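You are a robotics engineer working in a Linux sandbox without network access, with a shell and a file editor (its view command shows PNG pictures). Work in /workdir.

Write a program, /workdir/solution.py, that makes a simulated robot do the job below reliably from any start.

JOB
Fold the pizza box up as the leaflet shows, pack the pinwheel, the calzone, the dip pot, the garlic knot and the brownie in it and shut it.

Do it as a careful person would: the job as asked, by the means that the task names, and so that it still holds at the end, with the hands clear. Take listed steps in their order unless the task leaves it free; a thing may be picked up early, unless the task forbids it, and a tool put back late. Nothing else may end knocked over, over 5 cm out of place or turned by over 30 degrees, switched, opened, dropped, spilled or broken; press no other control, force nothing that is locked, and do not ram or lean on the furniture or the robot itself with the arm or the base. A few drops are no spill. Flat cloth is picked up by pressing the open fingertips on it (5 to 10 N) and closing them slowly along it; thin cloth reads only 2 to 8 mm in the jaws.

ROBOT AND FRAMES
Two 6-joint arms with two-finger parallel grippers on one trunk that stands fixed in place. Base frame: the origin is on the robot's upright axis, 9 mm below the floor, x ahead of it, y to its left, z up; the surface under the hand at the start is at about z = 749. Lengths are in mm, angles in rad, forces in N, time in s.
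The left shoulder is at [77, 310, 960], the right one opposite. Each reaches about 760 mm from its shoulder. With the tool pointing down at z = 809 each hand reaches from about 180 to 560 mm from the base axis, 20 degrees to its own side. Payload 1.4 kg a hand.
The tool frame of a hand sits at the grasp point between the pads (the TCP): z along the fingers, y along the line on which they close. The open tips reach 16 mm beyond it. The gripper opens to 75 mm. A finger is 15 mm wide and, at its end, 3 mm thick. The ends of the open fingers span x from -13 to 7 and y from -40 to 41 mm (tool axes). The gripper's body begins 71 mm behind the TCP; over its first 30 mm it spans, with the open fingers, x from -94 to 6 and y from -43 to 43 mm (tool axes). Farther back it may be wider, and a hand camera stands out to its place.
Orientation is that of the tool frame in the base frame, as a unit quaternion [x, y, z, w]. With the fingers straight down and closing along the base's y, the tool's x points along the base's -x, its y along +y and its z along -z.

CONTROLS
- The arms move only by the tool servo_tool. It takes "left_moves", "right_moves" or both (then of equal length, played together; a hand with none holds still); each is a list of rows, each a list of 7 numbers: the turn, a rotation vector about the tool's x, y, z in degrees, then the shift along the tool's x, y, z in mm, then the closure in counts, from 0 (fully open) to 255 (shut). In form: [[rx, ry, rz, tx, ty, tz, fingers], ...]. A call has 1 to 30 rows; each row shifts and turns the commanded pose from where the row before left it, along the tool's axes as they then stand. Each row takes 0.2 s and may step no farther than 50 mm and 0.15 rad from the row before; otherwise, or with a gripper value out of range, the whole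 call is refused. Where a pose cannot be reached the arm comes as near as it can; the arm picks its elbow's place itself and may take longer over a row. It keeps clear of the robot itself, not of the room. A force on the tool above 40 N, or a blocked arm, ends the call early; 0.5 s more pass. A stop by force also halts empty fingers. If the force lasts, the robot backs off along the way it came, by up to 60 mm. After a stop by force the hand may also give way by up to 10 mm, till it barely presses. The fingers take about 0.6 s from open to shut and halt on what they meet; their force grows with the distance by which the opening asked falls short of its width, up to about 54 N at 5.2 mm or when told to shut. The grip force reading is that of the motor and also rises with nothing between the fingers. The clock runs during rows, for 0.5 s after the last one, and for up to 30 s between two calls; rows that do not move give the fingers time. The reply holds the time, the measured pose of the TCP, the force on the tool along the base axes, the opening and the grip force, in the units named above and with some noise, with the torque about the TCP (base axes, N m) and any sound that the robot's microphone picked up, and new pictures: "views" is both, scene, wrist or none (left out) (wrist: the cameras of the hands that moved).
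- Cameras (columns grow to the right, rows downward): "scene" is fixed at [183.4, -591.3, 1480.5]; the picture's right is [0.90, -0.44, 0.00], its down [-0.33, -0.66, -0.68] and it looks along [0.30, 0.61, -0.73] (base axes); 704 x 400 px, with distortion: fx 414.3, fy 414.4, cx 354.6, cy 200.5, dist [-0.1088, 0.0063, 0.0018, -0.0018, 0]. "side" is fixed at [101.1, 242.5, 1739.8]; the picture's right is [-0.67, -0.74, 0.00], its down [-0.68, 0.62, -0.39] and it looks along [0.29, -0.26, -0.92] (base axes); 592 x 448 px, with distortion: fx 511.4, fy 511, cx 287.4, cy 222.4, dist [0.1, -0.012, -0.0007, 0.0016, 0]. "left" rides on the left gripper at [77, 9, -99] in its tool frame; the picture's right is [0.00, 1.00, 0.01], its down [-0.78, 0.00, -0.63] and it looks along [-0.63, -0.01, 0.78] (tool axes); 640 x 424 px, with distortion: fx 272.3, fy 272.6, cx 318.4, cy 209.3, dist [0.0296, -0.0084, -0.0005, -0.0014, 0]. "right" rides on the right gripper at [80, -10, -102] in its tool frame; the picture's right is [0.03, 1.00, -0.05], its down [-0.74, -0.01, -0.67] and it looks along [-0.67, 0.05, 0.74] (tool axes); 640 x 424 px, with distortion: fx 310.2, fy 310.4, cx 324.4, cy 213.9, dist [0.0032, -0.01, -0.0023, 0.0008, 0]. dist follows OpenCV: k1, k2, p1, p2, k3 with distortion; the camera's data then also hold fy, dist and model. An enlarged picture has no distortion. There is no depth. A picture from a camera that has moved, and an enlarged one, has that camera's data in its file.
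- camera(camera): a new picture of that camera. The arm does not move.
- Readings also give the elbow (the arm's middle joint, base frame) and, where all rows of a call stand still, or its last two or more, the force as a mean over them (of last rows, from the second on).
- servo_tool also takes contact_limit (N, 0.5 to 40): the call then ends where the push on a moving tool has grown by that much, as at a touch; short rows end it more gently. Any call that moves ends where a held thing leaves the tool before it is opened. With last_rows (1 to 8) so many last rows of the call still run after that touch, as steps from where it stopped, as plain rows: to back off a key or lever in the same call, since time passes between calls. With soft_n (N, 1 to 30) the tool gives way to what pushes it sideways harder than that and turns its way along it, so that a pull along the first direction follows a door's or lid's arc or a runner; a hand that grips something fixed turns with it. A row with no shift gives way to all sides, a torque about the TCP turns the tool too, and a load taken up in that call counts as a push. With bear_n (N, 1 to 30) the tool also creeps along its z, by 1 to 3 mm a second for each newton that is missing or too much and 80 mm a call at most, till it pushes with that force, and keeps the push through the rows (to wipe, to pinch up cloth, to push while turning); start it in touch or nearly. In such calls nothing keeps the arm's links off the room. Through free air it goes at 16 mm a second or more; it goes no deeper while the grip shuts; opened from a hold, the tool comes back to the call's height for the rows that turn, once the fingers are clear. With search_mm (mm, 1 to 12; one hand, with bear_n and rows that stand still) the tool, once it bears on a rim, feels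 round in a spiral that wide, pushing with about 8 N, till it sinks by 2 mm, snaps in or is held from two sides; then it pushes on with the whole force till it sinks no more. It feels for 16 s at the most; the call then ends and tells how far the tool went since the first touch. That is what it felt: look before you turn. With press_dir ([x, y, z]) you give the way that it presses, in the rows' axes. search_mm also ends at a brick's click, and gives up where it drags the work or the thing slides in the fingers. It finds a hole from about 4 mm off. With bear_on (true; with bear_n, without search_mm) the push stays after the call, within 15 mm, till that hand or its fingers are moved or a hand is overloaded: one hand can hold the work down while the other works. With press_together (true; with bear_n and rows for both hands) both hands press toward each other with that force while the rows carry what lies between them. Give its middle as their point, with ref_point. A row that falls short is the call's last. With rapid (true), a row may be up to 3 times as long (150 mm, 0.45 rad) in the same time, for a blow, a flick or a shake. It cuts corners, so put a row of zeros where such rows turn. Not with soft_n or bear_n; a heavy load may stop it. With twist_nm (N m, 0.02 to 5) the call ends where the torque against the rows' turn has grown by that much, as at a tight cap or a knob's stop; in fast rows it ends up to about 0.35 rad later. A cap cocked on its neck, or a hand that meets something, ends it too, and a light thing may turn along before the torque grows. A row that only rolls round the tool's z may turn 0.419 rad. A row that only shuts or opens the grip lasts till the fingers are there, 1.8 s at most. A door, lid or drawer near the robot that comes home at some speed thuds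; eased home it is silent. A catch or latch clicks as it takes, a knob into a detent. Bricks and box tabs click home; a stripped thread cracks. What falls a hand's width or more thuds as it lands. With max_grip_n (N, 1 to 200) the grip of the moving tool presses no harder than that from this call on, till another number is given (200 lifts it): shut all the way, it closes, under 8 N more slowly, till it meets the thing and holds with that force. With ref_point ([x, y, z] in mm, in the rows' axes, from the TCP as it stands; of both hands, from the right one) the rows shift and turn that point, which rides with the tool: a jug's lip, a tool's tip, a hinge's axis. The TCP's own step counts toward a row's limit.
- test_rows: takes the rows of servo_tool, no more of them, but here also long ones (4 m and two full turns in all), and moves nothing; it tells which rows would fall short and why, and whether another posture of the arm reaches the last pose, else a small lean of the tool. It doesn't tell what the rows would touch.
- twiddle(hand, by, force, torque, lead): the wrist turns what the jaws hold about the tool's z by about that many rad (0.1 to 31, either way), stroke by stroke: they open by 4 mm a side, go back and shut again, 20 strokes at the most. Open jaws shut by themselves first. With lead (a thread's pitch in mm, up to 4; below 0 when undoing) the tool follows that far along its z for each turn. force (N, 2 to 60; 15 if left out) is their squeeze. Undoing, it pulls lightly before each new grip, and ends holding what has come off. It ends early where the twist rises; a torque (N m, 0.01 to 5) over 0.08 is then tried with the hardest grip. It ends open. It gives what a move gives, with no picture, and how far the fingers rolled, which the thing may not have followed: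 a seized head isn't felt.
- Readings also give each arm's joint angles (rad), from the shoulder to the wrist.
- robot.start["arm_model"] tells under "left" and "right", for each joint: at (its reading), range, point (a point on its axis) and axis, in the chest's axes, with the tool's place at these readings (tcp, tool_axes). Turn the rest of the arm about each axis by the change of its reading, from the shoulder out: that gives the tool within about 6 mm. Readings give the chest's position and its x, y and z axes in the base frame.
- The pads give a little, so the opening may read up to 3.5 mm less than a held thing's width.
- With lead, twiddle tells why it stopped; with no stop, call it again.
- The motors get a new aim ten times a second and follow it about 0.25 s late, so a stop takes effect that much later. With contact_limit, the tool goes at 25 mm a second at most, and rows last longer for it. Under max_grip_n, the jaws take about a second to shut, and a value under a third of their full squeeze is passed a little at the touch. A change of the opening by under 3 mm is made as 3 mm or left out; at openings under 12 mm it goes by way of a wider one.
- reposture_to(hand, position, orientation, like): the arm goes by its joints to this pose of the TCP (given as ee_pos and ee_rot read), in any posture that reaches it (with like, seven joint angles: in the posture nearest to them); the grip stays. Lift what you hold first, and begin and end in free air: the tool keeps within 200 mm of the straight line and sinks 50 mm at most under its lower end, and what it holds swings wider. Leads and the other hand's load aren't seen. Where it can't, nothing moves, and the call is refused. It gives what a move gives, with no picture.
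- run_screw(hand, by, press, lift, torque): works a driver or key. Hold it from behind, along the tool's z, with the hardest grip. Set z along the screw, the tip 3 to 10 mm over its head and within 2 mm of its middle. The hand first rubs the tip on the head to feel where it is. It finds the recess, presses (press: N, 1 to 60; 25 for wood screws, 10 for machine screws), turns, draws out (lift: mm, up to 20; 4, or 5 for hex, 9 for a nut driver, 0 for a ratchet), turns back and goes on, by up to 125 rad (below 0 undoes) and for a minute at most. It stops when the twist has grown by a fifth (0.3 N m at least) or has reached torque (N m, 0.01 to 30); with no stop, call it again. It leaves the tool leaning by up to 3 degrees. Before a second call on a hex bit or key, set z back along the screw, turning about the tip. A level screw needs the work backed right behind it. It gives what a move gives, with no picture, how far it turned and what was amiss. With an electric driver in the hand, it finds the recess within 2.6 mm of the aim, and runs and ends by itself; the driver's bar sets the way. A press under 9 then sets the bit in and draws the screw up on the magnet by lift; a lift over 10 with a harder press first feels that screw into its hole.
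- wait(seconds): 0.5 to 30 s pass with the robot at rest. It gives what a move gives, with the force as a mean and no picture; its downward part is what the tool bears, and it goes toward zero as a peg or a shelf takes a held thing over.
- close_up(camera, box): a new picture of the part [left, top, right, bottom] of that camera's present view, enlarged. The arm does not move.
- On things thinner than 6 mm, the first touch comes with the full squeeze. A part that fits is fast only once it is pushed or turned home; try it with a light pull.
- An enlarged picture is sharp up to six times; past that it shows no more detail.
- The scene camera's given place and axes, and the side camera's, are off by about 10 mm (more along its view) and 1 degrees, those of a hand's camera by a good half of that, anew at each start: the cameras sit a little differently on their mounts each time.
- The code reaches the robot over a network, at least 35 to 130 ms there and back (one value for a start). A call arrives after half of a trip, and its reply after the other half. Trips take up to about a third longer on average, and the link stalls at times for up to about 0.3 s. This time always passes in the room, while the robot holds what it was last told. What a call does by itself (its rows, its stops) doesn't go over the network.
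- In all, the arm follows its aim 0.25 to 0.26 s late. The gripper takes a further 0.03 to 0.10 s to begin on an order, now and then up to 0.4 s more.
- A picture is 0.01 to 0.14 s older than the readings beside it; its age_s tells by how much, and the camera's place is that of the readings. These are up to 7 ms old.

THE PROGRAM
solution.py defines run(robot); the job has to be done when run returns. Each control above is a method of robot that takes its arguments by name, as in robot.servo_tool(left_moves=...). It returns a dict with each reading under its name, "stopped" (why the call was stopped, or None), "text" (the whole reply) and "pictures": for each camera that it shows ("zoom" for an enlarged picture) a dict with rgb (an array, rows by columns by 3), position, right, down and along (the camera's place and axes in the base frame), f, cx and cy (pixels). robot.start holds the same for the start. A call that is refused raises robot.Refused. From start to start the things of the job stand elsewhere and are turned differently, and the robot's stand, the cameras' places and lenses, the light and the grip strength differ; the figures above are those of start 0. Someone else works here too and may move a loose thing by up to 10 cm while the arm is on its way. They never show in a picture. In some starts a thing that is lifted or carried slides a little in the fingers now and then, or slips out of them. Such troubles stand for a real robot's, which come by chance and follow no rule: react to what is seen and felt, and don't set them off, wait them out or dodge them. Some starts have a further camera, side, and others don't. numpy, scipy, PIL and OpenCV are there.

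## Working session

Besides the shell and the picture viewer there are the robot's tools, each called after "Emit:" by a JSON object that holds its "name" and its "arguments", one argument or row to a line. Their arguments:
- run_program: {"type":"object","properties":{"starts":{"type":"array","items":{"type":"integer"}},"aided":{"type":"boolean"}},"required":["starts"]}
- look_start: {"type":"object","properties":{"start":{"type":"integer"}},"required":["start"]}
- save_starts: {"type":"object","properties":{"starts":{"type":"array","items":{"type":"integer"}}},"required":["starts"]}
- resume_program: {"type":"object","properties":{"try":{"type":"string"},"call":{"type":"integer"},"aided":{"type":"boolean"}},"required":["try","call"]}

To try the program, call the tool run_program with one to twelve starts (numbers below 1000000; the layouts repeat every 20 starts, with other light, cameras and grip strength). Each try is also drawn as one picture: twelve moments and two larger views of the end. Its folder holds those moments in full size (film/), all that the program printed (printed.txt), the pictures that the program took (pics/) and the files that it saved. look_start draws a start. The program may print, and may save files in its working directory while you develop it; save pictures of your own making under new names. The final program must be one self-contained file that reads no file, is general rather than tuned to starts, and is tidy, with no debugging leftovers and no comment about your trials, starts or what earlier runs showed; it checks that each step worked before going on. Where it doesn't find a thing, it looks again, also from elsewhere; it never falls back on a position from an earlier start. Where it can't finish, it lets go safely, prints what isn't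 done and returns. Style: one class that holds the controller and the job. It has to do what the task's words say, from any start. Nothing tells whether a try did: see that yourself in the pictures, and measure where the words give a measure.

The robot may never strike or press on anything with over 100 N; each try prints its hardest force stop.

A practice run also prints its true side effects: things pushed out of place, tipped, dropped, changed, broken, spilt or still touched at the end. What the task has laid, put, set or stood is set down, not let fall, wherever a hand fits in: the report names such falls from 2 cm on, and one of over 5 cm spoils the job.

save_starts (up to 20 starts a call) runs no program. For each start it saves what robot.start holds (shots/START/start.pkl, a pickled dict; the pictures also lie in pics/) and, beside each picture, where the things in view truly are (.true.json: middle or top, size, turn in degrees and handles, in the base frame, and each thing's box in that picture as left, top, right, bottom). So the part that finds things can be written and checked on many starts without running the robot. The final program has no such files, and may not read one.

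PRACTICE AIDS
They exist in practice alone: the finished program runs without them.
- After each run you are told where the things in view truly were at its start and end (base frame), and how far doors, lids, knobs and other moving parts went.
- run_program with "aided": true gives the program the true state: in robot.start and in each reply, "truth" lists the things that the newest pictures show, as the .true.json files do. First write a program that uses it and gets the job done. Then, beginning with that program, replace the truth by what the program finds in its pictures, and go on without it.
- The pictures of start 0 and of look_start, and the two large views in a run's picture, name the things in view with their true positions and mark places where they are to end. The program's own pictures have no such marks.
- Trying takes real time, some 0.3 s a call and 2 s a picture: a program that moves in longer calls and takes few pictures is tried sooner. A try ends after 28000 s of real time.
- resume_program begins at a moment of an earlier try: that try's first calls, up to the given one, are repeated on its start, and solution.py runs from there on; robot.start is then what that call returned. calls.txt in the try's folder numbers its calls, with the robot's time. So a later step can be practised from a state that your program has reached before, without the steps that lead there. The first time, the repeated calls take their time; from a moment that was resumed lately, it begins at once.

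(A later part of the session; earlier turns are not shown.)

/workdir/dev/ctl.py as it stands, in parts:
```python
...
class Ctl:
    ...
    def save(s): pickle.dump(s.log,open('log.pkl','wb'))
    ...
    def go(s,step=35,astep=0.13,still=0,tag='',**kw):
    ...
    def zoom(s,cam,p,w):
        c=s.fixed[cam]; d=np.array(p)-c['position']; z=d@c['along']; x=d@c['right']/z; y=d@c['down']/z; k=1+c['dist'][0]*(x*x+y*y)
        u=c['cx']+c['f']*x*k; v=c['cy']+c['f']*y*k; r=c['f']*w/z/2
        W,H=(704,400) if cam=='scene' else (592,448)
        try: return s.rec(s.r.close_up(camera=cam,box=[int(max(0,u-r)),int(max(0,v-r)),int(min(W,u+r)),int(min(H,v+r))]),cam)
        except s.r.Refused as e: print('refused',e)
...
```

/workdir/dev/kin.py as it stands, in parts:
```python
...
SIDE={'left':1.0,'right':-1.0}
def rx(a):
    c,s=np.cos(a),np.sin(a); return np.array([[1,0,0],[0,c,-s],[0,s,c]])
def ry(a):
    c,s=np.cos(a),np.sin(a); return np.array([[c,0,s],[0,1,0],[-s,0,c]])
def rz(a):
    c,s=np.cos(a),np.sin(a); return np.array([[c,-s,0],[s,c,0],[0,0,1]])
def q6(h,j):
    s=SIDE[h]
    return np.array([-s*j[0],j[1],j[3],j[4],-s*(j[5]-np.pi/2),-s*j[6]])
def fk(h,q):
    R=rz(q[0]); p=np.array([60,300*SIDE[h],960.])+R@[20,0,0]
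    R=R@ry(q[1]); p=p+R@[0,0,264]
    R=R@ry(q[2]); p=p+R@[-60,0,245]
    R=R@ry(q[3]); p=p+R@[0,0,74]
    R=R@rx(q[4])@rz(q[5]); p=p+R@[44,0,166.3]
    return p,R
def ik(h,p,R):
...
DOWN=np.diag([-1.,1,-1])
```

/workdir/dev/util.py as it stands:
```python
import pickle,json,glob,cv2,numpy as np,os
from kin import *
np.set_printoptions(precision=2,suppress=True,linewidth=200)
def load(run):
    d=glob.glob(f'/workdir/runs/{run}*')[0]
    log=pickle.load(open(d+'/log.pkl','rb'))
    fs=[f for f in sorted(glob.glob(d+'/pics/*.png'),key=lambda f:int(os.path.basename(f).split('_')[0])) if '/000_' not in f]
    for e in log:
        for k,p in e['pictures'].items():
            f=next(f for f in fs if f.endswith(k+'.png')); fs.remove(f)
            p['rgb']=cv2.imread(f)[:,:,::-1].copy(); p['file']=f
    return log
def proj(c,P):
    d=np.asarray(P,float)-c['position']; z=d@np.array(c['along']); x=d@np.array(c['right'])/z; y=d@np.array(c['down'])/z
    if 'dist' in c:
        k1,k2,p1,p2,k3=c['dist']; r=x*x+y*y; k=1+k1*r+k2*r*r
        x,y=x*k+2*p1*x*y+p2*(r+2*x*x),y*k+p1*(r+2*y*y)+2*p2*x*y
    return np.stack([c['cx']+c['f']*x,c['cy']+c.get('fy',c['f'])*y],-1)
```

```bash
cd /workdir/dev; cat > mod0.py <<'E'
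from util import *
from scipy.optimize import least_squares
import sys
D=pickle.load(open(f'cal{sys.argv[1]}.pkl','rb'))
rv=lambda v:Rot.from_rotvec(v).as_matrix()
def chain(h,q,dl=np.zeros(4)):
    A=[];P=[]
    R=np.eye(3);p=np.array([60,300*SIDE[h],960.]);A.append(R[:,2]);P.append(p)
    R=rz(q[0]); p=p+R@[20+dl[0],0,0];A.append(R[:,1]);P.append(p)
    R=R@ry(q[1]); p=p+R@[0,0,264+dl[1]];A.append(R[:,1]);P.append(p)
    R=R@ry(q[2]); p=p+R@[-60,0,245+dl[2]];A.append(R[:,1]);P.append(p)
    R=R@ry(q[3]); p=p+R@[0,0,74+dl[3]];A.append(R[:,0]);P.append(p)
    R=R@rx(q[4]);A.append(R[:,2]);P.append(p)
    R=R@rz(q[5]); p=p+R@[44,0,166.3]
    return p,R,np.array(A),np.array(P)
def grav(h,q):
    p,R,A,P=chain(h,q); ms=[(1,1.47,(P[1]+P[2])/2),(2,.98,(P[2]+P[3])/2),(3,.47,P[4]),(4,.4,P[4]+R[:,2]*10),(5,.6,P[4]+R[:,2]*75)]
    return np.array([sum(A[j]@np.cross(c-P[j],[0,0,-9.81*m]) for k,m,c in ms if k>=j)/1000 for j in range(6)])
for h in SIDE:
    d=[x for x in D if x['h']==h and x['inl']>.9]
    for x in d:
        e=x['e']; x['q']=q6(h,e[h+'_joint angles']); x['dq']=np.degrees(x['q']-ik(h,*e['cmd'][h])); x['g']=grav(h,x['q'])
        p,R=fk(h,x['q']); c=x['c']; x['mp']=R.T@(c['position']-p); x['mR']=R.T@np.stack([c['right'],c['down'],c['along']],1)
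    mp=np.mean([x['mp'] for x in d],0); mR=Rot.from_matrix(np.mean([x['mR'] for x in d],0)).as_matrix()
    print(h,mp,np.std([x['mp'] for x in d],0))
    G=dict(cp=(3,8),cr=(3,1),off=(6,2),bp=(3,5),br=(3,1),g=(6,.5),bl=(6,.5),dl=(4,3),sc=(6,1))
    for use in (['cp','cr','off'],['cp','cr','off','bp','br'],['cp','cr','off','g'],['cp','cr','off','bl'],['cp','cr','off','g','bl'],['cp','cr','off','g','bl','bp','br'],['cp','cr','off','g','bl','sc'],list(G)):
        def un(v):
            o={k:np.zeros(G[k][0]) for k in G};i=0
            for k in use: o[k]=v[i:i+G[k][0]]*G[k][1]; i+=G[k][0]
            return o
        def res(v):
            o=un(v); r=[]
            for x in d:
                p,R,_,_=chain(h,x['q']+np.radians(o['off']+o['g']*x['g']+o['bl']*np.sign(x['dq'])+o['sc']*x['q']),o['dl']); b=np.array([60,300*SIDE[h],900])
                p=rv(np.radians(o['br']))@(p-b)+b+o['bp']; R=rv(np.radians(o['br']))@R
                r.append(np.r_[p+R@(mp+o['cp'])-x['p'],150*Rot.from_matrix(R@rv(np.radians(o['cr']))@mR@x['R'].T).as_rotvec()])
            return np.array(r)
        s=least_squares(lambda v:np.r_[res(v).ravel()/.5,v],np.zeros(sum(G[k][0] for k in use)))
        print(' rms',res(s.x).std(0),{k:v for k,v in un(s.x).items() if k in use})
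E
python3 mod0.py 004 | sed 's/array//g'
```

```text
left [  83.7     2.33 -102.11] [0.23 0.16 0.23]
 rms [1.44 0.59 1.32 0.68 0.5  0.62] {'cp': ([ 11.09,  -2.14, -11.9 ]), 'cr': ([-0.21, -0.46, -0.08]), 'off': ([ 0.65, -0.34,  1.88, -2.13,  1.72, -0.66])}
 rms [0.64 0.73 0.52 0.56 0.42 0.58] {'cp': ([11.  , -1.53, -8.8 ]), 'cr': ([-0.29, -0.3 , -0.15]), 'off': ([ 0.4 ,  0.76,  0.65, -1.73,  2.36, -0.86]), 'bp': ([-2.01,  4.  ,  1.97]), 'br': ([ 0.25, -0.87,  0.1 ])}
 rms [1.21 0.61 1.06 0.37 0.56 0.62] {'cp': ([10.81, -1.87, -9.4 ]), 'cr': ([-0.29, -0.49, -0.09]), 'off': ([ 0.61, -1.62,  1.35, -1.79,  1.71, -0.66]), 'g': ([-0.  ,  0.1 ,  0.09,  0.53,  0.62,  0.  ])}
 rms [1.3  0.65 1.27 0.66 0.46 0.43] {'cp': ([ 11.25,  -2.14, -11.28]), 'cr': ([-0.19, -0.4 , -0.08]), 'off': ([ 0.68, -0.51,  1.8 , -2.06,  1.71, -0.66]), 'bl': ([ 0.03, -0.14,  0.06,  0.09,  0.08,  0.19])}
 rms [1.1  0.61 1.08 0.37 0.53 0.44] {'cp': ([11.03, -1.8 , -8.94]), 'cr': ([-0.28, -0.44, -0.1 ]), 'off': ([ 0.63, -1.61,  0.99, -1.71,  1.7 , -0.67]), 'g': ([-0.  ,  0.1 ,  0.14,  0.46,  0.35,  0.  ]), 'bl': ([ 0.02, -0.05, -0.01,  0.07,  0.08,  0.2 ])}
 rms [0.49 0.62 0.25 0.19 0.17 0.45] {'cp': ([10.91, -1.5 , -8.05]), 'cr': ([-0.3 , -0.27, -0.16]), 'off': ([ 0.4 ,  0.49,  0.58, -1.54,  2.36, -0.86]), 'bp': ([-1.56,  3.71,  0.65]), 'br': ([ 0.11, -1.11,  0.1 ]), 'g': ([-0.  ,  0.04, -0.01,  0.53,  0.26,  0.  ]), 'bl': ([0.08, 0.05, 0.04, 0.1 , 0.18, 0.08])}
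 rms [0.77 0.43 1.07 0.4  0.59 0.46] {'cp': ([10.78, -1.38, -8.77]), 'cr': ([-0.33, -0.46, -0.13]), 'off': ([ 0.63, -0.93,  2.68, -1.54,  1.71, -0.75]), 'g': ([ 0.  , -0.  ,  0.05,  0.04,  0.09,  0.  ]), 'bl': ([ 0.03, -0.11, -0.11,  0.09,  0.04,  0.09]), 'sc': ([ 0.05,  0.12, -0.75, -0.22, -0.48, -0.17])}
 rms [0.38 0.32 0.27 0.13 0.16 0.38] {'cp': ([10.72, -1.07, -8.08]), 'cr': ([-0.3 , -0.21, -0.18]), 'off': ([ 0.24,  0.55,  0.17, -1.04,  2.28, -0.91]), 'bp': ([-0.82,  2.82,  0.22]), 'br': ([ 0.12, -1.02,  0.06]), 'g': ([ 0.  ,  0.03, -0.02,  0.26,  0.03,  0.  ]), 'bl': ([ 0.04,  0.02, -0.02,  0.09,  0.19,  0.03]), 'dl': ([-1.48, -1.12, -0.48, -0.15]), 'sc': ([-0.26,  0.02, -0.04, -0.21, -0.2 , -0.11])}
right [  77.68  -10.47 -101.59] [0.19 0.16 0.21]
 rms [1.08 1.6  1.46 1.07 0.4  0.58] {'cp': ([-0.42,  0.1 ,  6.74]), 'cr': ([0.16, 0.18, 0.28]), 'off': ([ 0.03,  1.28, -1.17,  1.19,  1.84,  1.14])}
 rms [0.67 0.82 0.67 0.56 0.3  0.44] {'cp': ([-0.13,  0.38,  6.94]), 'cr': ([ 0.08, -0.13,  0.31]), 'off': ([0.1 , 1.68, 0.33, 1.09, 1.15, 1.29]), 'bp': ([ 7.5 ,  1.97, -2.03]), 'br': ([ 0.07, -1.73,  0.03])}
 rms [1.07 1.53 1.4  1.   0.42 0.58] {'cp': ([-0.14,  0.23,  7.26]), 'cr': ([0.16, 0.19, 0.27]), 'off': ([ 0.01,  1.2 , -0.29,  1.26,  1.82,  1.12]), 'g': ([-0.  ,  0.01, -0.23,  0.63,  0.77,  0.  ])}
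 rms [1.18 1.28 1.36 0.91 0.39 0.69] {'cp': ([-0.59,  0.04,  7.57]), 'cr': ([0.14, 0.18, 0.29]), 'off': ([ 0.03,  1.16, -1.03,  1.12,  1.87,  1.14]), 'bl': ([ 0.1 ,  0.02,  0.16,  0.27, -0.01, -0.13])}
 rms [1.15 1.25 1.31 0.89 0.45 0.69] {'cp': ([-0.39,  0.1 ,  7.5 ]), 'cr': ([0.16, 0.18, 0.28]), 'off': ([ 0.02,  1.23, -0.37,  1.14,  1.83,  1.13]), 'g': ([-0.  , -0.  , -0.16,  0.36,  0.88, -0.  ]), 'bl': ([ 0.09,  0.02,  0.18,  0.21, -0.06, -0.12])}
 rms [0.33 0.49 0.21 0.23 0.23 0.26] {'cp': ([-0.41,  0.27,  9.17]), 'cr': ([ 0.08, -0.18,  0.28]), 'off': ([-0.03,  0.54,  0.31,  1.43,  1.12,  1.16]), 'bp': ([ 7.86,  3.42, -3.72]), 'br': ([-0.02, -1.74, -0.01]), 'g': ([0.  , 0.06, 0.03, 0.29, 0.41, 0.  ]), 'bl': ([0.12, 0.15, 0.06, 0.29, 0.13, 0.06])}
 rms [0.39 0.64 1.25 0.74 0.53 0.59] {'cp': ([-1.27,  0.35,  8.33]), 'cr': ([0.18, 0.11, 0.28]), 'off': ([ 0.67,  1.24, -2.38,  0.89,  1.83,  1.14]), 'g': ([-0.  , -0.11,  0.11,  0.2 ,  0.08,  0.  ]), 'bl': ([ 0.11,  0.05,  0.19,  0.31, -0.06, -0.09]), 'sc': ([-1.18,  1.35,  0.52,  0.44, -0.79,  0.07])}
 rms [0.26 0.31 0.17 0.13 0.16 0.27] {'cp': ([-0.69,  0.4 ,  9.2 ]), 'cr': ([ 0.07, -0.14,  0.29]), 'off': ([0.09, 1.47, 0.22, 0.96, 1.16, 1.19]), 'bp': ([ 8.02,  3.37, -1.34]), 'br': ([-0.03, -1.63,  0.02]), 'g': ([ 0.  , -0.04,  0.05,  0.29,  0.05, -0.  ]), 'bl': ([0.12, 0.11, 0.02, 0.25, 0.1 , 0.05]), 'dl': ([-0.24, -0.64, -0.88, -0.22]), 'sc': ([-0.23,  0.49, -0.01,  0.09, -0.41,  0.  ])}
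```

```bash
cd /workdir/dev; cat > /tmp/k.py <<'E'
import sys; sys.path.insert(0,'/workdir/dev')
from util import *
exec(open('/workdir/dev/mod0.py').read().split("rv=lambda")[1].split("for h in SIDE")[0].split('\n',1)[1])
log=pickle.load(open('/workdir/runs/004_start7/log.pkl','rb'))
for h in SIDE:
    T=[];Q=[];G=[]
    for e in log:
        if e['tag']=='cal' and h in e['pictures']:
            q=q6(h,e[h+'_joint angles']); p,R,A,P=chain(h,q)
            tau=np.cross(A,(p-P)/1000)@e[h+'_contact_force']+A@e[h+'_torque']; dq=q-ik(h,*e['cmd'][h])
            T.append(tau);Q.append(dq);G.append(grav(h,q))
            if h=='right': print(tau,np.degrees(dq),grav(h,q))
    T=np.array(T);Q=np.array(Q)
    print(h,[np.polyfit(Q[:,j],T[:,j],1) for j in range(6)])
E
python3 /tmp/k.py
cat > e2.py <<'E'
def run(robot):
    c=Ctl(robot); rad=np.radians
    c.go(left=[([250,520,1000],DOWN)],right=[([330,-100,900],rz(.7)@DOWN)])
    H=rz(.85)@ry(-np.pi/2)@DOWN; p=np.array([400,90,900.])
    for roll in (0,-90,90):
        for g in (0,255):
            c.grip['right']=g; R=H@rz(rad(roll))
            c.go(right=[(p,R)],still=6)
            c.zoom('side',p-R[:,2]*90,260); c.zoom('side',p-R[:,2]*20,100)
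    c.save()
E
cat kin.py ctl.py e2.py > ../solution.py
```

```text
left [array([35.84,  0.06]), array([ 0.8 , -0.58]), array([66.14,  0.  ]), array([-4.42,  0.05]), array([3.12, 0.03]), array([7.18, 0.  ])]
[-0.32 -1.06 -0.92 -0.26 -0.11  0.01] [-0.51 -0.93 -0.88  1.74 -0.79 -1.11] [ 0.    7.7   4.01  0.42  0.05 -0.  ]
[-0.67 -1.27 -1.15 -0.53  0.13  0.09] [-0.18 -0.78 -0.48  1.08  0.65  0.36] [ 0.   12.14  5.15  0.3   0.19 -0.  ]
[ 0.38 -1.09 -0.75 -0.02 -0.37 -0.04] [ 0.51 -1.15 -0.57  1.23 -0.78 -0.43] [ 0.    6.97  3.88  0.22 -0.01  0.  ]
[-0.27  1.16  2.61  2.2  -0.14  0.42] [-0.41 -1.33  0.69 -1.2  -0.75  0.53] [ 0.   10.71  4.72 -0.13  0.05 -0.  ]
[ 0.04 -0.93 -0.14  0.42 -0.1  -0.05] [ 0.48 -1.45 -0.06  1.23 -0.84 -0.47] [ 0.   10.18  4.78  0.32  0.03  0.  ]
[ 0.33 -1.17 -0.88 -0.06 -0.1  -0.  ] [-0.23 -1.03 -1.12  1.8  -0.83  0.56] [ 0.    9.25  4.7   0.24 -0.07  0.  ]
[ 0.47 -0.71 -0.56  0.01 -0.08  0.02] [ 0.42 -0.36 -0.99  1.66  0.92 -0.19] [ 0.    5.21  4.61  0.63  0.01 -0.  ]
[ 0.01 -0.42 -0.01  0.35 -0.01 -0.13] [-0.15 -1.17 -0.17  1.04 -0.77 -0.68] [ 0.    8.7   4.09 -0.03 -0.07 -0.  ]
[ 0.24 -0.86 -0.72 -0.28 -0.06  0.02] [ 0.09 -1.41  0.34  0.55 -0.8   0.62] [ 0.   11.89  4.96  0.11 -0.14  0.  ]
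[ 0.33 -1.67 -0.98 -0.   -0.13 -0.05] [ 0.22 -1.12 -1.17  1.32  1.09 -0.87] [ 0.   11.07  4.82  0.17 -0.01  0.  ]
[ 0.1  -1.83 -1.33 -0.33 -0.18  0.2 ] [ 0.15 -1.19 -0.48  1.2   1.24  0.45] [ 0.   11.64  5.07  0.33  0.06 -0.  ]
[-0.12 -0.33 -0.02  0.32 -0.04  0.01] [-0.28 -0.85 -0.69  1.36 -0.73  0.53] [ 0.    7.29  3.7  -0.11 -0.07 -0.  ]
[ 0.33 -0.79 -0.51 -0.05 -0.03  0.09] [ 0.48 -1.58 -0.42  1.36  1.07  0.46] [ 0.   11.17  5.17  0.45  0.06 -0.  ]
[ 0.92 -0.5  -2.52 -2.19 -0.24  0.06] [ 0.37  1.32 -0.62 -1.22 -0.8  -0.86] [ 0.    9.56  4.58 -0.16 -0.17 -0.  ]
right [array([42.75,  0.07]), array([ 3.7 , -0.76]), array([73.84,  0.05]), array([-0.06, -0.03]), array([ 1.7, -0.1]), array([5.99, 0.05])]
```

Emit:
{"name": "run_program", "arguments": {
  "starts": [7]
}}

```text
start 7: the program ran to its end; ended at 28 s after 20 calls; force stops 0; side effects: none; picture: runs/005_start7/film.png
truly, at the start (base frame, mm): pizza box middle [386.0, -83.0, 740.0], turned 7.0 degrees; pinwheel middle [600.0, 184.0, 751.0], turned -176.0 degrees; pizza box inside top [386.0, -82.0, 741.0], turned 7.0 degrees; calzone middle [612.0, 118.0, 755.0], turned 172.0 degrees; dip pot middle [587.0, -102.0, 753.0], turned -140.0 degrees; garlic knot middle [599.0, -34.0, 755.0], turned -100.0 degrees; brownie middle [594.0, 47.0, 754.0], turned 64.0 degrees; pizza box left side middle [265.0, -99.0, 740.0], turned to 0.0 degrees (shut 90.0, open 0.0); pizza box left front ear middle [281.0, -225.0, 740.0], turned to -0.0 degrees (shut 90.0, open 0.0); pizza box lid middle [355.0, 164.0, 740.0], turned to 0.0 degrees (shut 90.0, open 0.0); pizza box left lid wing middle [243.0, 153.0, 740.0], turned to 0.0 degrees (shut 90.0, open 0.0); pizza box front wall middle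 [402.0, -210.0, 740.0], turned to -0.0 degrees (shut 90.0, open 0.0); pizza box back wall middle [370.0, 43.0, 740.0], turned to -0.0 degrees (shut 90.0, open 0.0); pizza box wall top middle [406.0, -238.0, 740.0], turned to -0.0 degrees (shut 90.0, open 0.0); pizza box left back ear middle [249.0, 27.0, 740.0], turned to 0.0 degrees (shut 90.0, open 0.0); pizza box inner wall middle [409.0, -267.0, 740.0], turned to 0.0 degrees (shut 90.0, open 0.0)
truly, at the end (base frame, mm): pizza box middle [386.0, -83.0, 740.0], turned 7.0 degrees; pinwheel middle [600.0, 184.0, 751.0], turned -176.0 degrees; pizza box inside top [386.0, -82.0, 741.0], turned 7.0 degrees; calzone middle [612.0, 118.0, 755.0], turned 172.0 degrees; dip pot middle [587.0, -102.0, 753.0], turned -140.0 degrees; garlic knot middle [599.0, -34.0, 755.0], turned -100.0 degrees; brownie middle [594.0, 47.0, 754.0], turned 64.0 degrees; pizza box back wall middle [370.0, 43.0, 740.0], turned to -0.0 degrees (shut 90.0, open 0.0); pizza box lid middle [355.0, 164.0, 740.0], turned to 0.0 degrees (shut 90.0, open 0.0); pizza box right back ear middle [491.0, 58.0, 740.0], turned to 0.0 degrees (shut 90.0, open 0.0); pizza box right lid wing middle [466.0, 181.0, 740.0], turned to 0.0 degrees (shut 90.0, open 0.0); pizza box left back ear middle [249.0, 27.0, 740.0], turned to 0.0 degrees (shut 90.0, open 0.0); pizza box left lid wing middle [243.0, 153.0, 740.0], turned to 0.0 degrees (shut 90.0, open 0.0); pizza box right side middle [507.0, -68.0, 740.0], turned to 0.0 degrees (shut 90.0, open 0.0); pizza box lid flap middle [340.0, 280.0, 740.0], turned to 0.0 degrees (shut 90.0, open 0.0); baking tray middle [607.0, 34.0, 742.0], turned -93.0 degrees
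truly, parts that move: pizza box left side turns from 90 (shut) to 0 (open) degrees: 0 at the start, 0 to 0 on the way, 0 at the end; pizza box left front ear turns from 90 (shut) to 0 (open) degrees: -0 at the start, -0 to -0 on the way, -0 at the end; pizza box lid turns from 90 (shut) to 0 (open) degrees: 0 at the start, 0 to 0 on the way, 0 at the end; pizza box left lid wing turns from 90 (shut) to 0 (open) degrees: 0 at the start, 0 to 0 on the way, 0 at the end; pizza box front wall turns from 90 (shut) to 0 (open) degrees: -0 at the start, -0 to -0 on the way, -0 at the end; pizza box back wall turns from 90 (shut) to 0 (open) degrees: -0 at the start, -0 to -0 on the way, -0 at the end; pizza box wall top turns from 90 (shut) to 0 (open) degrees: -0 at the start, -0 to -0 on the way, -0 at the end; pizza box left back ear turns from 90 (shut) to 0 (open) degrees: 0 at the start, 0 to 0 on the way, 0 at the end
1  t 3.0 real 2.6 left at [ 252.4  520.4 1000.2] err [2.4 0.4 0.2] [ 1.1 -1.3  1.7] dq [-0.  -1.   0.9 -1.6 -0.  -1.8] F [-3.9, -5.1, -4.5] 
1  t 3.0 real 2.6 right at [ 322.1 -103.5  904.7] err [-7.9 -3.5  4.7] [ 0.1  1.3 -1. ] dq [-0.2 -1.1  0.8  1.3 -0.9  0.6] F [-4.3, -4.1, 0.4] 
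2  t 7.4 real 3.5 right at [398.9  85.  896. ] err [-1.1 -5.  -4. ] [-1.   1.1 -0.3] dq [-0.3 -0.8  0.9  1.5 -0.   0.2] F [-1.1, -3.6, 3.9] 
5  t 10.2 real 1.8 right at [398.8  85.  896. ] err [-1.2 -5.  -4. ] [-1.   1.2 -0.2] dq [-0.3 -0.8  0.9  1.5 -0.   0.2] F [-3.1, -3.4, 3.9] 
8  t 14.8 real 3.4 right at [400.7  87.6 900.2] err [ 0.7 -2.4  0.2] [-0.6  1.   0.3] dq [-0.5 -1.5  0.8  1.8 -0.7  0.5] F [-0.7, -4.7, 5.0] 
11  t 17.5 real 2.0 right at [400.8  87.5 900.2] err [ 0.8 -2.5  0.2] [-0.6  1.   0.3] dq [-0.5 -1.5  0.8  1.8 -0.7  0.5] F [-1.1, -4.2, 4.6] 
14  t 24.4 real 5.9 right at [397.5  89.3 899.1] err [-2.5 -0.7 -0.9] [-1.2  0.4 -0.2] dq [ 0.2 -1.3  0.9  1.6  0.5 -0.8] F [-4.0, -1.7, 5.1] 
15  t 25.3 real 1.1 right at [397.5  89.3 899.1] err [-2.5 -0.7 -0.9] [-1.2  0.4 -0.2] dq [ 0.2 -1.3  0.9  1.6  0.5 -0.8] F [-3.4, -2.1, 5.5] 
18  t 28.0 real 2.0 right at [397.5  89.1 899.1] err [-2.5 -0.9 -0.9] [-1.3  0.3 -0.1] dq [ 0.2 -1.3  0.9  1.6  0.3 -0.8] F [-3.6, -2.7, 5.0]
```

```bash
cd /workdir/dev; python3 - <<'E'
from util import *
log=load('005'); tiles=[]
for i,e in enumerate(log):
    if e['tag']=='side' and log[i-1]['tag']!='side':
        m=log[i-1]; p=np.array(m['right_ee_pos']); R=Rot.from_quat(m['right_ee_rot']).as_matrix(); c=e['pictures']['zoom']; c2=log[i+1]['pictures']['zoom']
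        ax=0 if abs(R[2,1])>.7 else 1; S=3
        Z,U=np.meshgrid(np.arange(-170,35,1/S),np.arange(-110,110,1/S),indexing='ij')
        P=p+Z[...,None]*R[:,2]+U[...,None]*R[:,ax]; uv=proj(c,P).astype(np.float32); im=cv2.remap(c['rgb'],uv[...,0],uv[...,1],cv2.INTER_CUBIC)
        im=(255*(im/255.)**.5).astype(np.uint8)
        for z in range(-160,31,20): cv2.line(im,(0,(z+170)*S),(660,(z+170)*S),(255,0,0) if z==0 else (0,160,255),1); cv2.putText(im,str(z),(0,(z+170)*S),0,.4,(255,0,0))
        for u in range(-100,101,20): cv2.line(im,((u+110)*S,0),((u+110)*S,660),(255,0,0) if u==0 else (0,160,255),1); cv2.putText(im,str(u),((u+110)*S,610),0,.4,(255,0,0))
        tiles.append(im); print(ax,R.T@(c['position']-p))
cv2.imwrite('../pics/m3.png',np.vstack([np.hstack(tiles[:2]),np.hstack([tiles[3],tiles[5]])])[:,:,::-1])
E
```

```text
1 [-806.66   30.12 -189.3 ]
1 [-806.73   31.32 -188.72]
0 [ -34.6  -803.7  -185.86]
0 [ -34.74 -803.7  -185.85]
0 [  16.71  804.91 -186.63]
0 [  15.7   804.79 -187.1 ]
```

View /workdir/pics/m3.png

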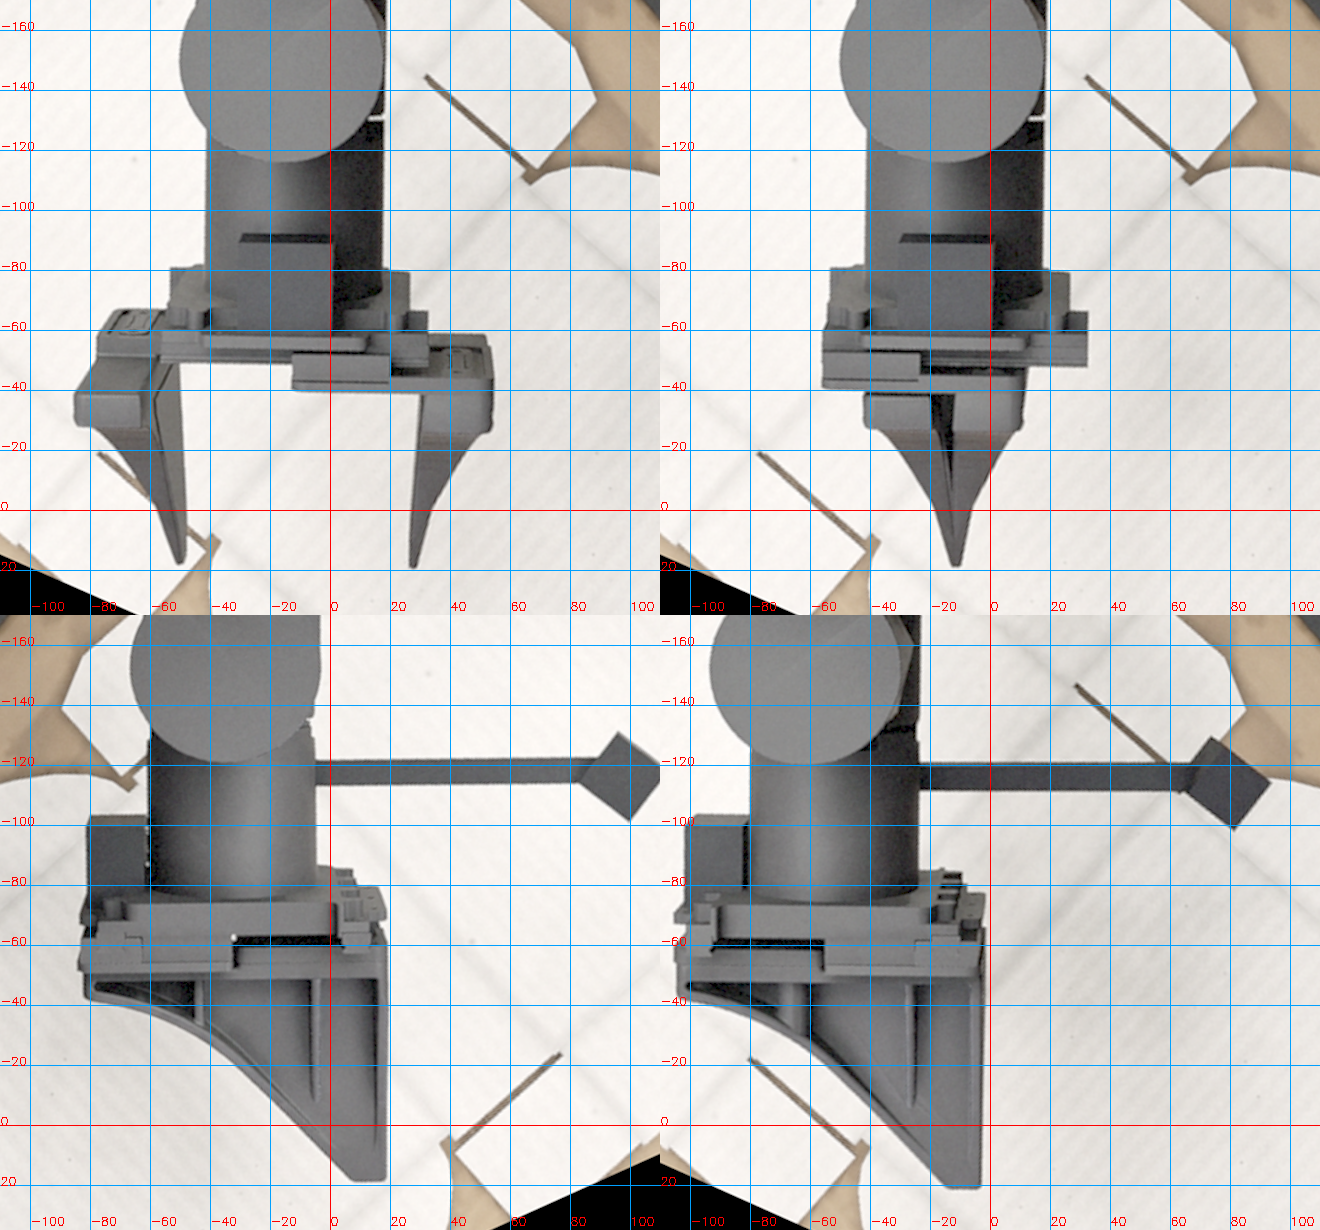

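```bash
cd /workdir/dev; cat > e3.py <<'E'
import io,contextlib
def run(robot):
  with contextlib.redirect_stdout(io.StringIO()):
    c=Ctl(robot); rad=np.radians
    c.grip={h:255 for h in SIDE}
    c.go(left=[([450,100,850],rz(-.5)@DOWN)],right=[([300,-400,850],DOWN)],still=5)
    q0={h:ik(h,*c.cmd[h]) for h in SIDE}; sg=np.array([1,1,-1,1,1,1])
    for a in list(np.arange(0,3.6,.2))+list(np.arange(3.6,-2.1,-.2)):
        c.go(**{h:[fk(h,q0[h]+sg*rad(a))] for h in SIDE},tag='small')
    for a in (3,3,3,-3,-3,-3,3,3,6,6,6,2,2,2):
        c.go(**{h:[fk(h,q0[h]+sg*rad(a))] for h in SIDE},tag='big',step=10)
    for z in (780,760,750,745,740,730,720,710,700,710,720,730,740,750,760,780):
        c.go(right=[([330,-400,z],DOWN)],tag='press',step=8,still=2)
    c.save()
E
cat kin.py ctl.py e3.py > ../solution.py
```

```text
(no output)
```

Emit:
{"name": "run_program", "arguments": {
  "starts": [7],
  "aided": true
}}

```text
start 7: the program ran to its end; ended at 83 s after 78 calls; force stops 0; side effects: none; picture: runs/006_start7/film.png
truly, at the start (base frame, mm): pizza box middle [386.0, -83.0, 740.0], turned 7.0 degrees; pinwheel middle [600.0, 184.0, 751.0], turned -176.0 degrees; pizza box inside top [386.0, -82.0, 741.0], turned 7.0 degrees; calzone middle [612.0, 118.0, 755.0], turned 172.0 degrees; dip pot middle [587.0, -102.0, 753.0], turned -140.0 degrees; garlic knot middle [599.0, -34.0, 755.0], turned -100.0 degrees; brownie middle [594.0, 47.0, 754.0], turned 64.0 degrees; pizza box left side middle [265.0, -99.0, 740.0], turned to 0.0 degrees (shut 90.0, open 0.0); pizza box left front ear middle [281.0, -225.0, 740.0], turned to -0.0 degrees (shut 90.0, open 0.0); pizza box lid middle [355.0, 164.0, 740.0], turned to 0.0 degrees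 (shut 90.0, open 0.0); pizza box left lid wing middle [243.0, 153.0, 740.0], turned to 0.0 degrees (shut 90.0, open 0.0); pizza box front wall middle [402.0, -210.0, 740.0], turned to -0.0 degrees (shut 90.0, open 0.0); pizza box back wall middle [370.0, 43.0, 740.0], turned to -0.0 degrees (shut 90.0, open 0.0); pizza box wall top middle [406.0, -238.0, 740.0], turned to -0.0 degrees (shut 90.0, open 0.0); pizza box left back ear middle [249.0, 27.0, 740.0], turned to 0.0 degrees (shut 90.0, open 0.0); pizza box inner wall middle [409.0, -267.0, 740.0], turned to 0.0 degrees (shut 90.0, open 0.0)
truly, at the end (base frame, mm): pizza box middle [386.0, -83.0, 740.0], turned 7.0 degrees; pinwheel middle [600.0, 184.0, 751.0], turned -176.0 degrees; pizza box inside top [386.0, -82.0, 741.0], turned 7.0 degrees; calzone middle [612.0, 118.0, 755.0], turned 172.0 degrees; dip pot middle [587.0, -102.0, 753.0], turned -140.0 degrees; garlic knot middle [599.0, -34.0, 755.0], turned -100.0 degrees; brownie middle [594.0, 47.0, 754.0], turned 64.0 degrees; pizza box right lid wing middle [466.0, 181.0, 740.0], turned to 0.0 degrees (shut 90.0, open 0.0); pizza box right back ear middle [491.0, 58.0, 740.0], turned to 0.0 degrees (shut 90.0, open 0.0); pizza box back wall middle [370.0, 43.0, 740.0], turned to -0.0 degrees (shut 90.0, open 0.0); pizza box lid middle [355.0, 164.0, 740.0], turned to 0.0 degrees (shut 90.0, open 0.0); pizza box inner wall middle [409.0, -267.0, 740.0], turned to 0.0 degrees (shut 90.0, open 0.0); pizza box wall top middle [406.0, -238.0, 740.0], turned to -0.0 degrees (shut 90.0, open 0.0); pizza box left front ear middle [281.0, -225.0, 740.0], turned to -0.0 degrees (shut 90.0, open 0.0); baking tray middle [607.0, 34.0, 742.0], turned -93.0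 degrees; pizza box front wall middle [402.0, -210.0, 740.0], turned to -0.0 degrees (shut 90.0, open 0.0)
truly, parts that move: pizza box left side turns from 90 (shut) to 0 (open) degrees: 0 at the start, 0 to 0 on the way, 0 at the end; pizza box left front ear turns from 90 (shut) to 0 (open) degrees: -0 at the start, -0 to -0 on the way, -0 at the end; pizza box lid turns from 90 (shut) to 0 (open) degrees: 0 at the start, 0 to 0 on the way, 0 at the end; pizza box left lid wing turns from 90 (shut) to 0 (open) degrees: 0 at the start, 0 to 0 on the way, 0 at the end; pizza box front wall turns from 90 (shut) to 0 (open) degrees: -0 at the start, -0 to -0 on the way, -0 at the end; pizza box back wall turns from 90 (shut) to 0 (open) degrees: -0 at the start, -0 to -0 on the way, -0 at the end; pizza box wall top turns from 90 (shut) to 0 (open) degrees: -0 at the start, -0 to -0 on the way, -0 at the end; pizza box left back ear turns from 90 (shut) to 0 (open) degrees: 0 at the start, 0 to 0 on the way, 0 at the end
```

```bash
cd /workdir/dev; python3 - <<'E'
from util import *
log=load('006')
q0={h:ik(h,*log[0]['cmd'][h]) for h in SIDE}; sg=np.array([1,1,-1,1,1,1])
for e in log:
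    if e['tag'] in('small','big'):
        print(e['tag'][0],'%.1f'%np.degrees(ik('left',*e['cmd']['left'])-q0['left'])[0],*[' '.join('%d'%(v*100) for v in sg*np.degrees(q6(h,e[h+'_joint angles'])-ik(h,*e['cmd'][h])))+' |' for h in SIDE])
    elif e['tag']=='press':
        h='right';print(e['cmd'][h][0][2],e[h+'_ee_pos'],e[h+'_contact_force'],np.degrees(q6(h,e[h+'_joint angles'])-ik(h,*e['cmd'][h])),e['stopped'])
E
```

```text
s 0.0 -38 -106 -79 12 101 -84 | 31 -95 46 75 41 77 |
s 0.2 -53 -126 -30 3 87 -87 | 11 -115 26 55 21 57 |
s 0.4 -73 -146 -62 -27 67 -95 | 9 -101 6 35 12 37 |
s 0.6 -52 -143 -59 -36 47 -75 | -10 -121 -13 15 -7 17 |
s 0.8 -61 -134 -50 -44 27 -78 | -19 -135 -33 -4 -27 9 |
s 1.0 -58 -154 -70 -76 7 -98 | -39 -115 -53 -13 -47 -10 |
s 1.2 -61 -157 -61 -84 0 -78 | -48 -112 -73 -21 -67 -30 |
s 1.4 -52 -166 -81 -93 -9 -87 | -62 -132 -93 -41 -87 -50 |
s 1.6 -61 -174 -113 -124 -29 -84 | -42 -123 -108 -50 -78 -59 |
s 1.8 -64 -183 -121 -133 -49 -75 | -62 -143 -128 -70 -87 -79 |
s 2.0 -61 -197 -141 -153 -69 -95 | -47 -140 -136 -90 -101 -70 |
s 2.2 -29 -165 -110 -116 -89 -63 | -50 -132 -133 -110 -81 -79 |
s 2.4 -49 -185 -130 -136 -109 -66 | -70 -152 -153 -130 -101 -99 |
s 2.6 -40 -125 -41 -76 -129 -86 | -50 -160 -167 -144 -81 -79 |
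s 2.8 -60 -145 -61 -96 -149 -106 | -70 -151 -147 -153 -89 -82 |
s 3.0 -63 -136 -52 -75 -140 -75 | -50 -114 -93 -110 -98 -79 |
s 3.2 -60 -128 -32 -72 -132 -83 | -70 -134 -113 -124 -112 -99 |
s 3.4 -63 -136 -29 -64 -140 -98 | -50 -143 -133 -144 -92 -101 |
s 3.6 -49 -145 -38 -67 -137 -106 | -70 -151 -136 -141 -112 -87 |
s 3.4 -23 -113 -12 -35 -111 -63 | -50 -131 -116 -121 -92 -67 |
s 3.2 -9 -93 18 -27 -91 -43 | -41 -111 -96 -101 -72 -47 |
s 3.0 0 -73 38 -7 -71 -23 | -21 -91 -76 -81 -52 -27 |
s 2.8 7 -65 47 -4 -51 -3 | -18 -71 -56 -61 -38 -18 |
s 2.6 27 -45 67 15 -31 16 | 1 -51 -36 -52 -18 1 |
s 2.4 36 -25 81 24 -17 24 | 9 -31 -16 -32 1 21 |
s 2.2 56 -5 101 55 2 44 | 29 -23 3 -12 21 41 |
s 2.0 47 3 70 52 22 64 | 20 -3 23 7 30 49 |
s 1.8 50 23 90 84 42 73 | 40 16 43 27 50 58 |
s 1.6 47 54 121 104 62 81 | 37 36 63 35 70 72 |
s 1.4 50 63 101 112 70 84 | 57 56 83 55 90 92 |
s 1.2 58 83 98 127 90 104 | 20 76 86 75 81 37 |
s 1.0 56 103 118 152 99 84 | 40 96 106 95 101 57 |
s 0.8 35 111 81 126 107 93 | 49 105 86 109 110 72 |
s 0.6 55 143 107 135 122 84 | 52 125 83 129 107 92 |
s 0.4 58 163 127 155 130 81 | 37 128 63 115 87 49 |
s 0.2 38 171 141 152 122 95 | 57 148 83 129 107 57 |
s -0.0 58 191 86 126 130 93 | 31 139 86 126 92 49 |
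s -0.2 61 211 89 123 150 95 | 51 159 106 146 101 69 |
s -0.4 47 231 109 143 101 64 | 60 127 74 126 109 77 |
s -0.6 26 245 106 146 98 72 | 51 159 94 129 89 80 |
s -0.8 46 265 109 155 118 81 | 60 116 63 109 109 71 |
s -1.0 61 222 89 123 127 72 | 57 136 83 135 101 91 |
s -1.2 41 242 97 143 130 81 | 48 144 63 115 81 88 |
s -1.4 26 234 77 134 98 61 | 68 136 65 106 101 91 |
s -1.6 41 254 97 143 107 75 | 60 144 74 126 109 88 |
s -1.8 61 234 49 117 110 72 | 51 136 54 89 89 57 |
s -2.0 69 242 69 114 130 75 | 71 156 74 109 109 71 |
b 3.0 -29 -165 -81 -116 -140 -103 | -21 -114 -127 -150 -81 -61 |
b 3.0 -29 -165 -81 -75 -100 -75 | -21 -114 -127 -144 -81 -61 |
b 3.0 -29 -165 -81 -75 -100 -75 | -21 -114 -127 -144 -81 -61 |
b -3.0 37 262 157 197 161 106 | 62 107 42 77 117 91 |
b -3.0 37 262 157 186 121 66 | 62 107 42 77 117 79 |
b -3.0 37 262 157 186 121 66 | 62 107 42 77 117 79 |
b 3.0 -29 -194 -138 -167 -152 -103 | -27 -120 -104 -150 -92 -79 |
b 3.0 -23 -177 -132 -133 -100 -75 | -27 -120 -104 -144 -81 -79 |
b 6.0 -14 -156 -112 -146 -159 -105 | -29 -111 -106 -135 -88 -69 |
b 6.0 -14 -156 -112 -123 -119 -88 | -29 -111 -106 -123 -77 -58 |
b 6.0 -14 -156 -112 -123 -119 -88 | -29 -111 -106 -123 -77 -58 |
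b 2.0 30 203 70 144 159 105 | 20 134 63 104 87 72 |
b 2.0 30 203 58 104 131 76 | 20 134 63 104 87 61 |
b 2.0 30 203 58 104 131 76 | 20 134 63 104 87 61 |
780.0 [329.5, -399.9, 787.2] [-1.1, 1.7, 1.8] [ 0.36 -1.43 -0.01  1.12  0.81  0.59] None
760.0 [334.1, -401.7, 768.7] [1.0, 0.7, 3.5] [ 0.36 -1.41 -0.62  1.07  0.81  0.59] None
750.0 [333.9, -401.8, 758.5] [0.1, 1.7, 3.3] [ 0.25 -1.25 -0.59  1.18  0.81  0.59] None
745.0 [335.2, -402.1, 753.3] [1.0, 0.7, 3.8] [ 0.25 -1.25 -0.71  1.13  0.81  0.59] None
740.0 [335.2, -402.2, 752.6] [-0.3, 0.4, 7.0] [ 0.25 -1.9  -0.81  1.93  0.81  0.48] None
730.0 [335.2, -402.4, 751.8] [-1.9, 2.0, 14.7] [ 0.25 -3.56 -0.95  3.62  0.81  0.48] None
720.0 [335.0, -402.4, 751.0] [-4.8, 3.1, 23.7] [ 0.25 -5.22 -1.11  5.5   0.81  0.48] None
710.0 [335.0, -402.6, 749.9] [-5.0, 3.1, 31.0] [ 0.25 -6.46 -1.76  8.07  0.93  0.48] None
700.0 [333.4, -402.0, 746.8] [-5.3, 2.7, 35.7] [ 0.25 -7.51 -1.97 10.13  0.93  0.48] None
710.0 [335.5, -402.4, 750.2] [-1.7, 2.1, 32.0] [ 0.25 -6.29 -2.16  8.47  0.93  0.48] None
720.0 [335.5, -402.4, 751.1] [3.0, 0.8, 24.2] [ 0.25 -4.53 -2.2   6.82  0.93  0.48] None
730.0 [335.5, -402.4, 751.8] [5.2, 0.7, 16.3] [ 0.25 -2.99 -1.87  4.77  0.81  0.48] None
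740.0 [335.5, -402.3, 752.5] [5.6, -0.1, 9.8] [ 0.25 -1.5  -1.56  2.62  0.81  0.48] None
750.0 [335.4, -402.1, 753.4] [5.5, -1.3, 3.7] [ 0.36  0.01 -1.22  0.78  0.81  0.59] None
760.0 [332.6, -401.1, 754.1] [6.2, -0.6, -3.5] [ 0.25  1.29 -0.5  -0.93  0.81  0.59] None
780.0 [328.5, -399.7, 771.3] [2.9, -0.3, -4.5] [ 0.36  1.49  0.28 -1.4   0.81  0.59] None
```

```bash
cd /workdir/dev; cat > /tmp/t.py <<'E'
import sys; sys.path.insert(0,'/workdir/dev')
from util import *
def ray(c,uv):
    K=np.array([[c['f'],0,c['cx']],[0,c['fy'],c['cy']],[0,0,1]]); x=cv2.undistortPoints(np.array(uv,float).reshape(-1,1,2),K,np.array(c['dist'],float))[:,0]
    return np.c_[x,np.ones(len(x))]
def tip(c,uv):
    u,v=np.round(uv).astype(int); w=c['rgb'][v-60:v+60,u-55:u+55].max(2).astype(np.float32); w=cv2.resize(w,None,fx=4,fy=4,interpolation=cv2.INTER_CUBIC)
    m=(w<(np.percentile(w,5)+np.percentile(w[:200],60))/2).astype(np.uint8); n,lab,st,_=cv2.connectedComponentsWithStats(m); k=1+st[1:,4].argmax(); ys,xs=np.nonzero(lab==k); y=ys.min()
    return np.array([u-55+(xs[ys<y+6].mean()+.5)/4-.5,v-60+y/4-.5])
log=load('004')
for h,cp,cr in (('left',[10.72,-1.07,-8.08],[-.3,-.21,-.18]),('right',[-.69,.4,9.2],[.07,-.14,.29])):
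  for e in log:
    if h in e['pictures'] and e['grip'][h]==0:
        c=e['pictures'][h]; p,R=fk(h,q6(h,e[h+'_joint angles'])); uv=[tip(c,proj(c,p+R@[7,y,16])) for y in(-38,38)]
        mp=R.T@(c['position']-p)+cp; mR=Rot.from_rotvec(np.radians(cr)).as_matrix()@R.T@np.stack([c['right'],c['down'],c['along']],1); d=ray(c,uv)@mR.T
        print(h,np.ravel(uv),(mp+d*((16-mp[2])/d[:,2:])).ravel())
A=[]
for s in range(40):
    st=pickle.load(open(f'../shots/{s}/start.pkl','rb'))
    for h in SIDE:
        c=st['pictures'][h]; p,R=fk(h,q6(h,st[h+'_joint angles'])); uv=[tip(c,proj(c,p+R@[7,y,16])) for y in(-38,38)]
        mp=R.T@(c['position']-p); d=ray(c,uv)@(R.T@np.stack([c['right'],c['down'],c['along']],1)).T; d/=d[:,2:]
        A.append(mp+d.mean(0)*76.8/(d[1,1]-d[0,1]))
A=np.array(A); print(np.median(A,0),1.48*np.median(abs(A-np.median(A,0)),0))
E
python3 /tmp/t.py
```

```text
left [233.12 181.25 420.56 175.75] [  4.56 -39.79  16.    10.51  72.53  16.  ]
left [233.46 181.25 351.03 183.  ] [  4.6  -39.35  16.     4.73  32.6   16.  ]
left [233.15 181.25 361.84 182.25] [  4.66 -39.46  16.     5.57  39.06  16.  ]
left [233.14 181.25 361.86 182.25] [  4.53 -39.82  16.     5.19  38.87  16.  ]
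left [233.14 181.25 361.97 182.75] [  4.54 -39.55  16.     5.11  39.14  16.  ]
left [233.12 181.25 361.92 182.5 ] [  5.48 -39.78  16.     6.14  38.63  16.  ]
left [233.17 181.5  419.85 156.75] [  4.17 -39.49  16.    23.    68.69  16.  ]
right [270.58 180.5  425.26 196.75] [  5.2  -38.76  16.     4.72  40.09  16.  ]
right [270.81 180.75 424.93 196.75] [  5.   -38.82  16.     4.67  39.39  16.  ]
right [270.57 180.75 425.26 196.5 ] [  4.65 -39.23  16.     4.66  39.58  16.  ]
right [249.   178.   425.32 196.5 ] [  5.44 -50.03  16.     4.9   39.45  16.  ]
right [220.84 172.   424.99 196.5 ] [  7.51 -63.76  16.     5.21  39.37  16.  ]
right [270.58 180.75 471.34 193.  ] [  4.64 -38.69  16.     9.18  61.21  16.  ]
right [263.04 109.5  425.   196.5 ] [ 40.32 -40.37  16.     4.81  39.44  16.  ]
[ 8.36 -0.19 13.41] [7.07 4.11 7.61]
```

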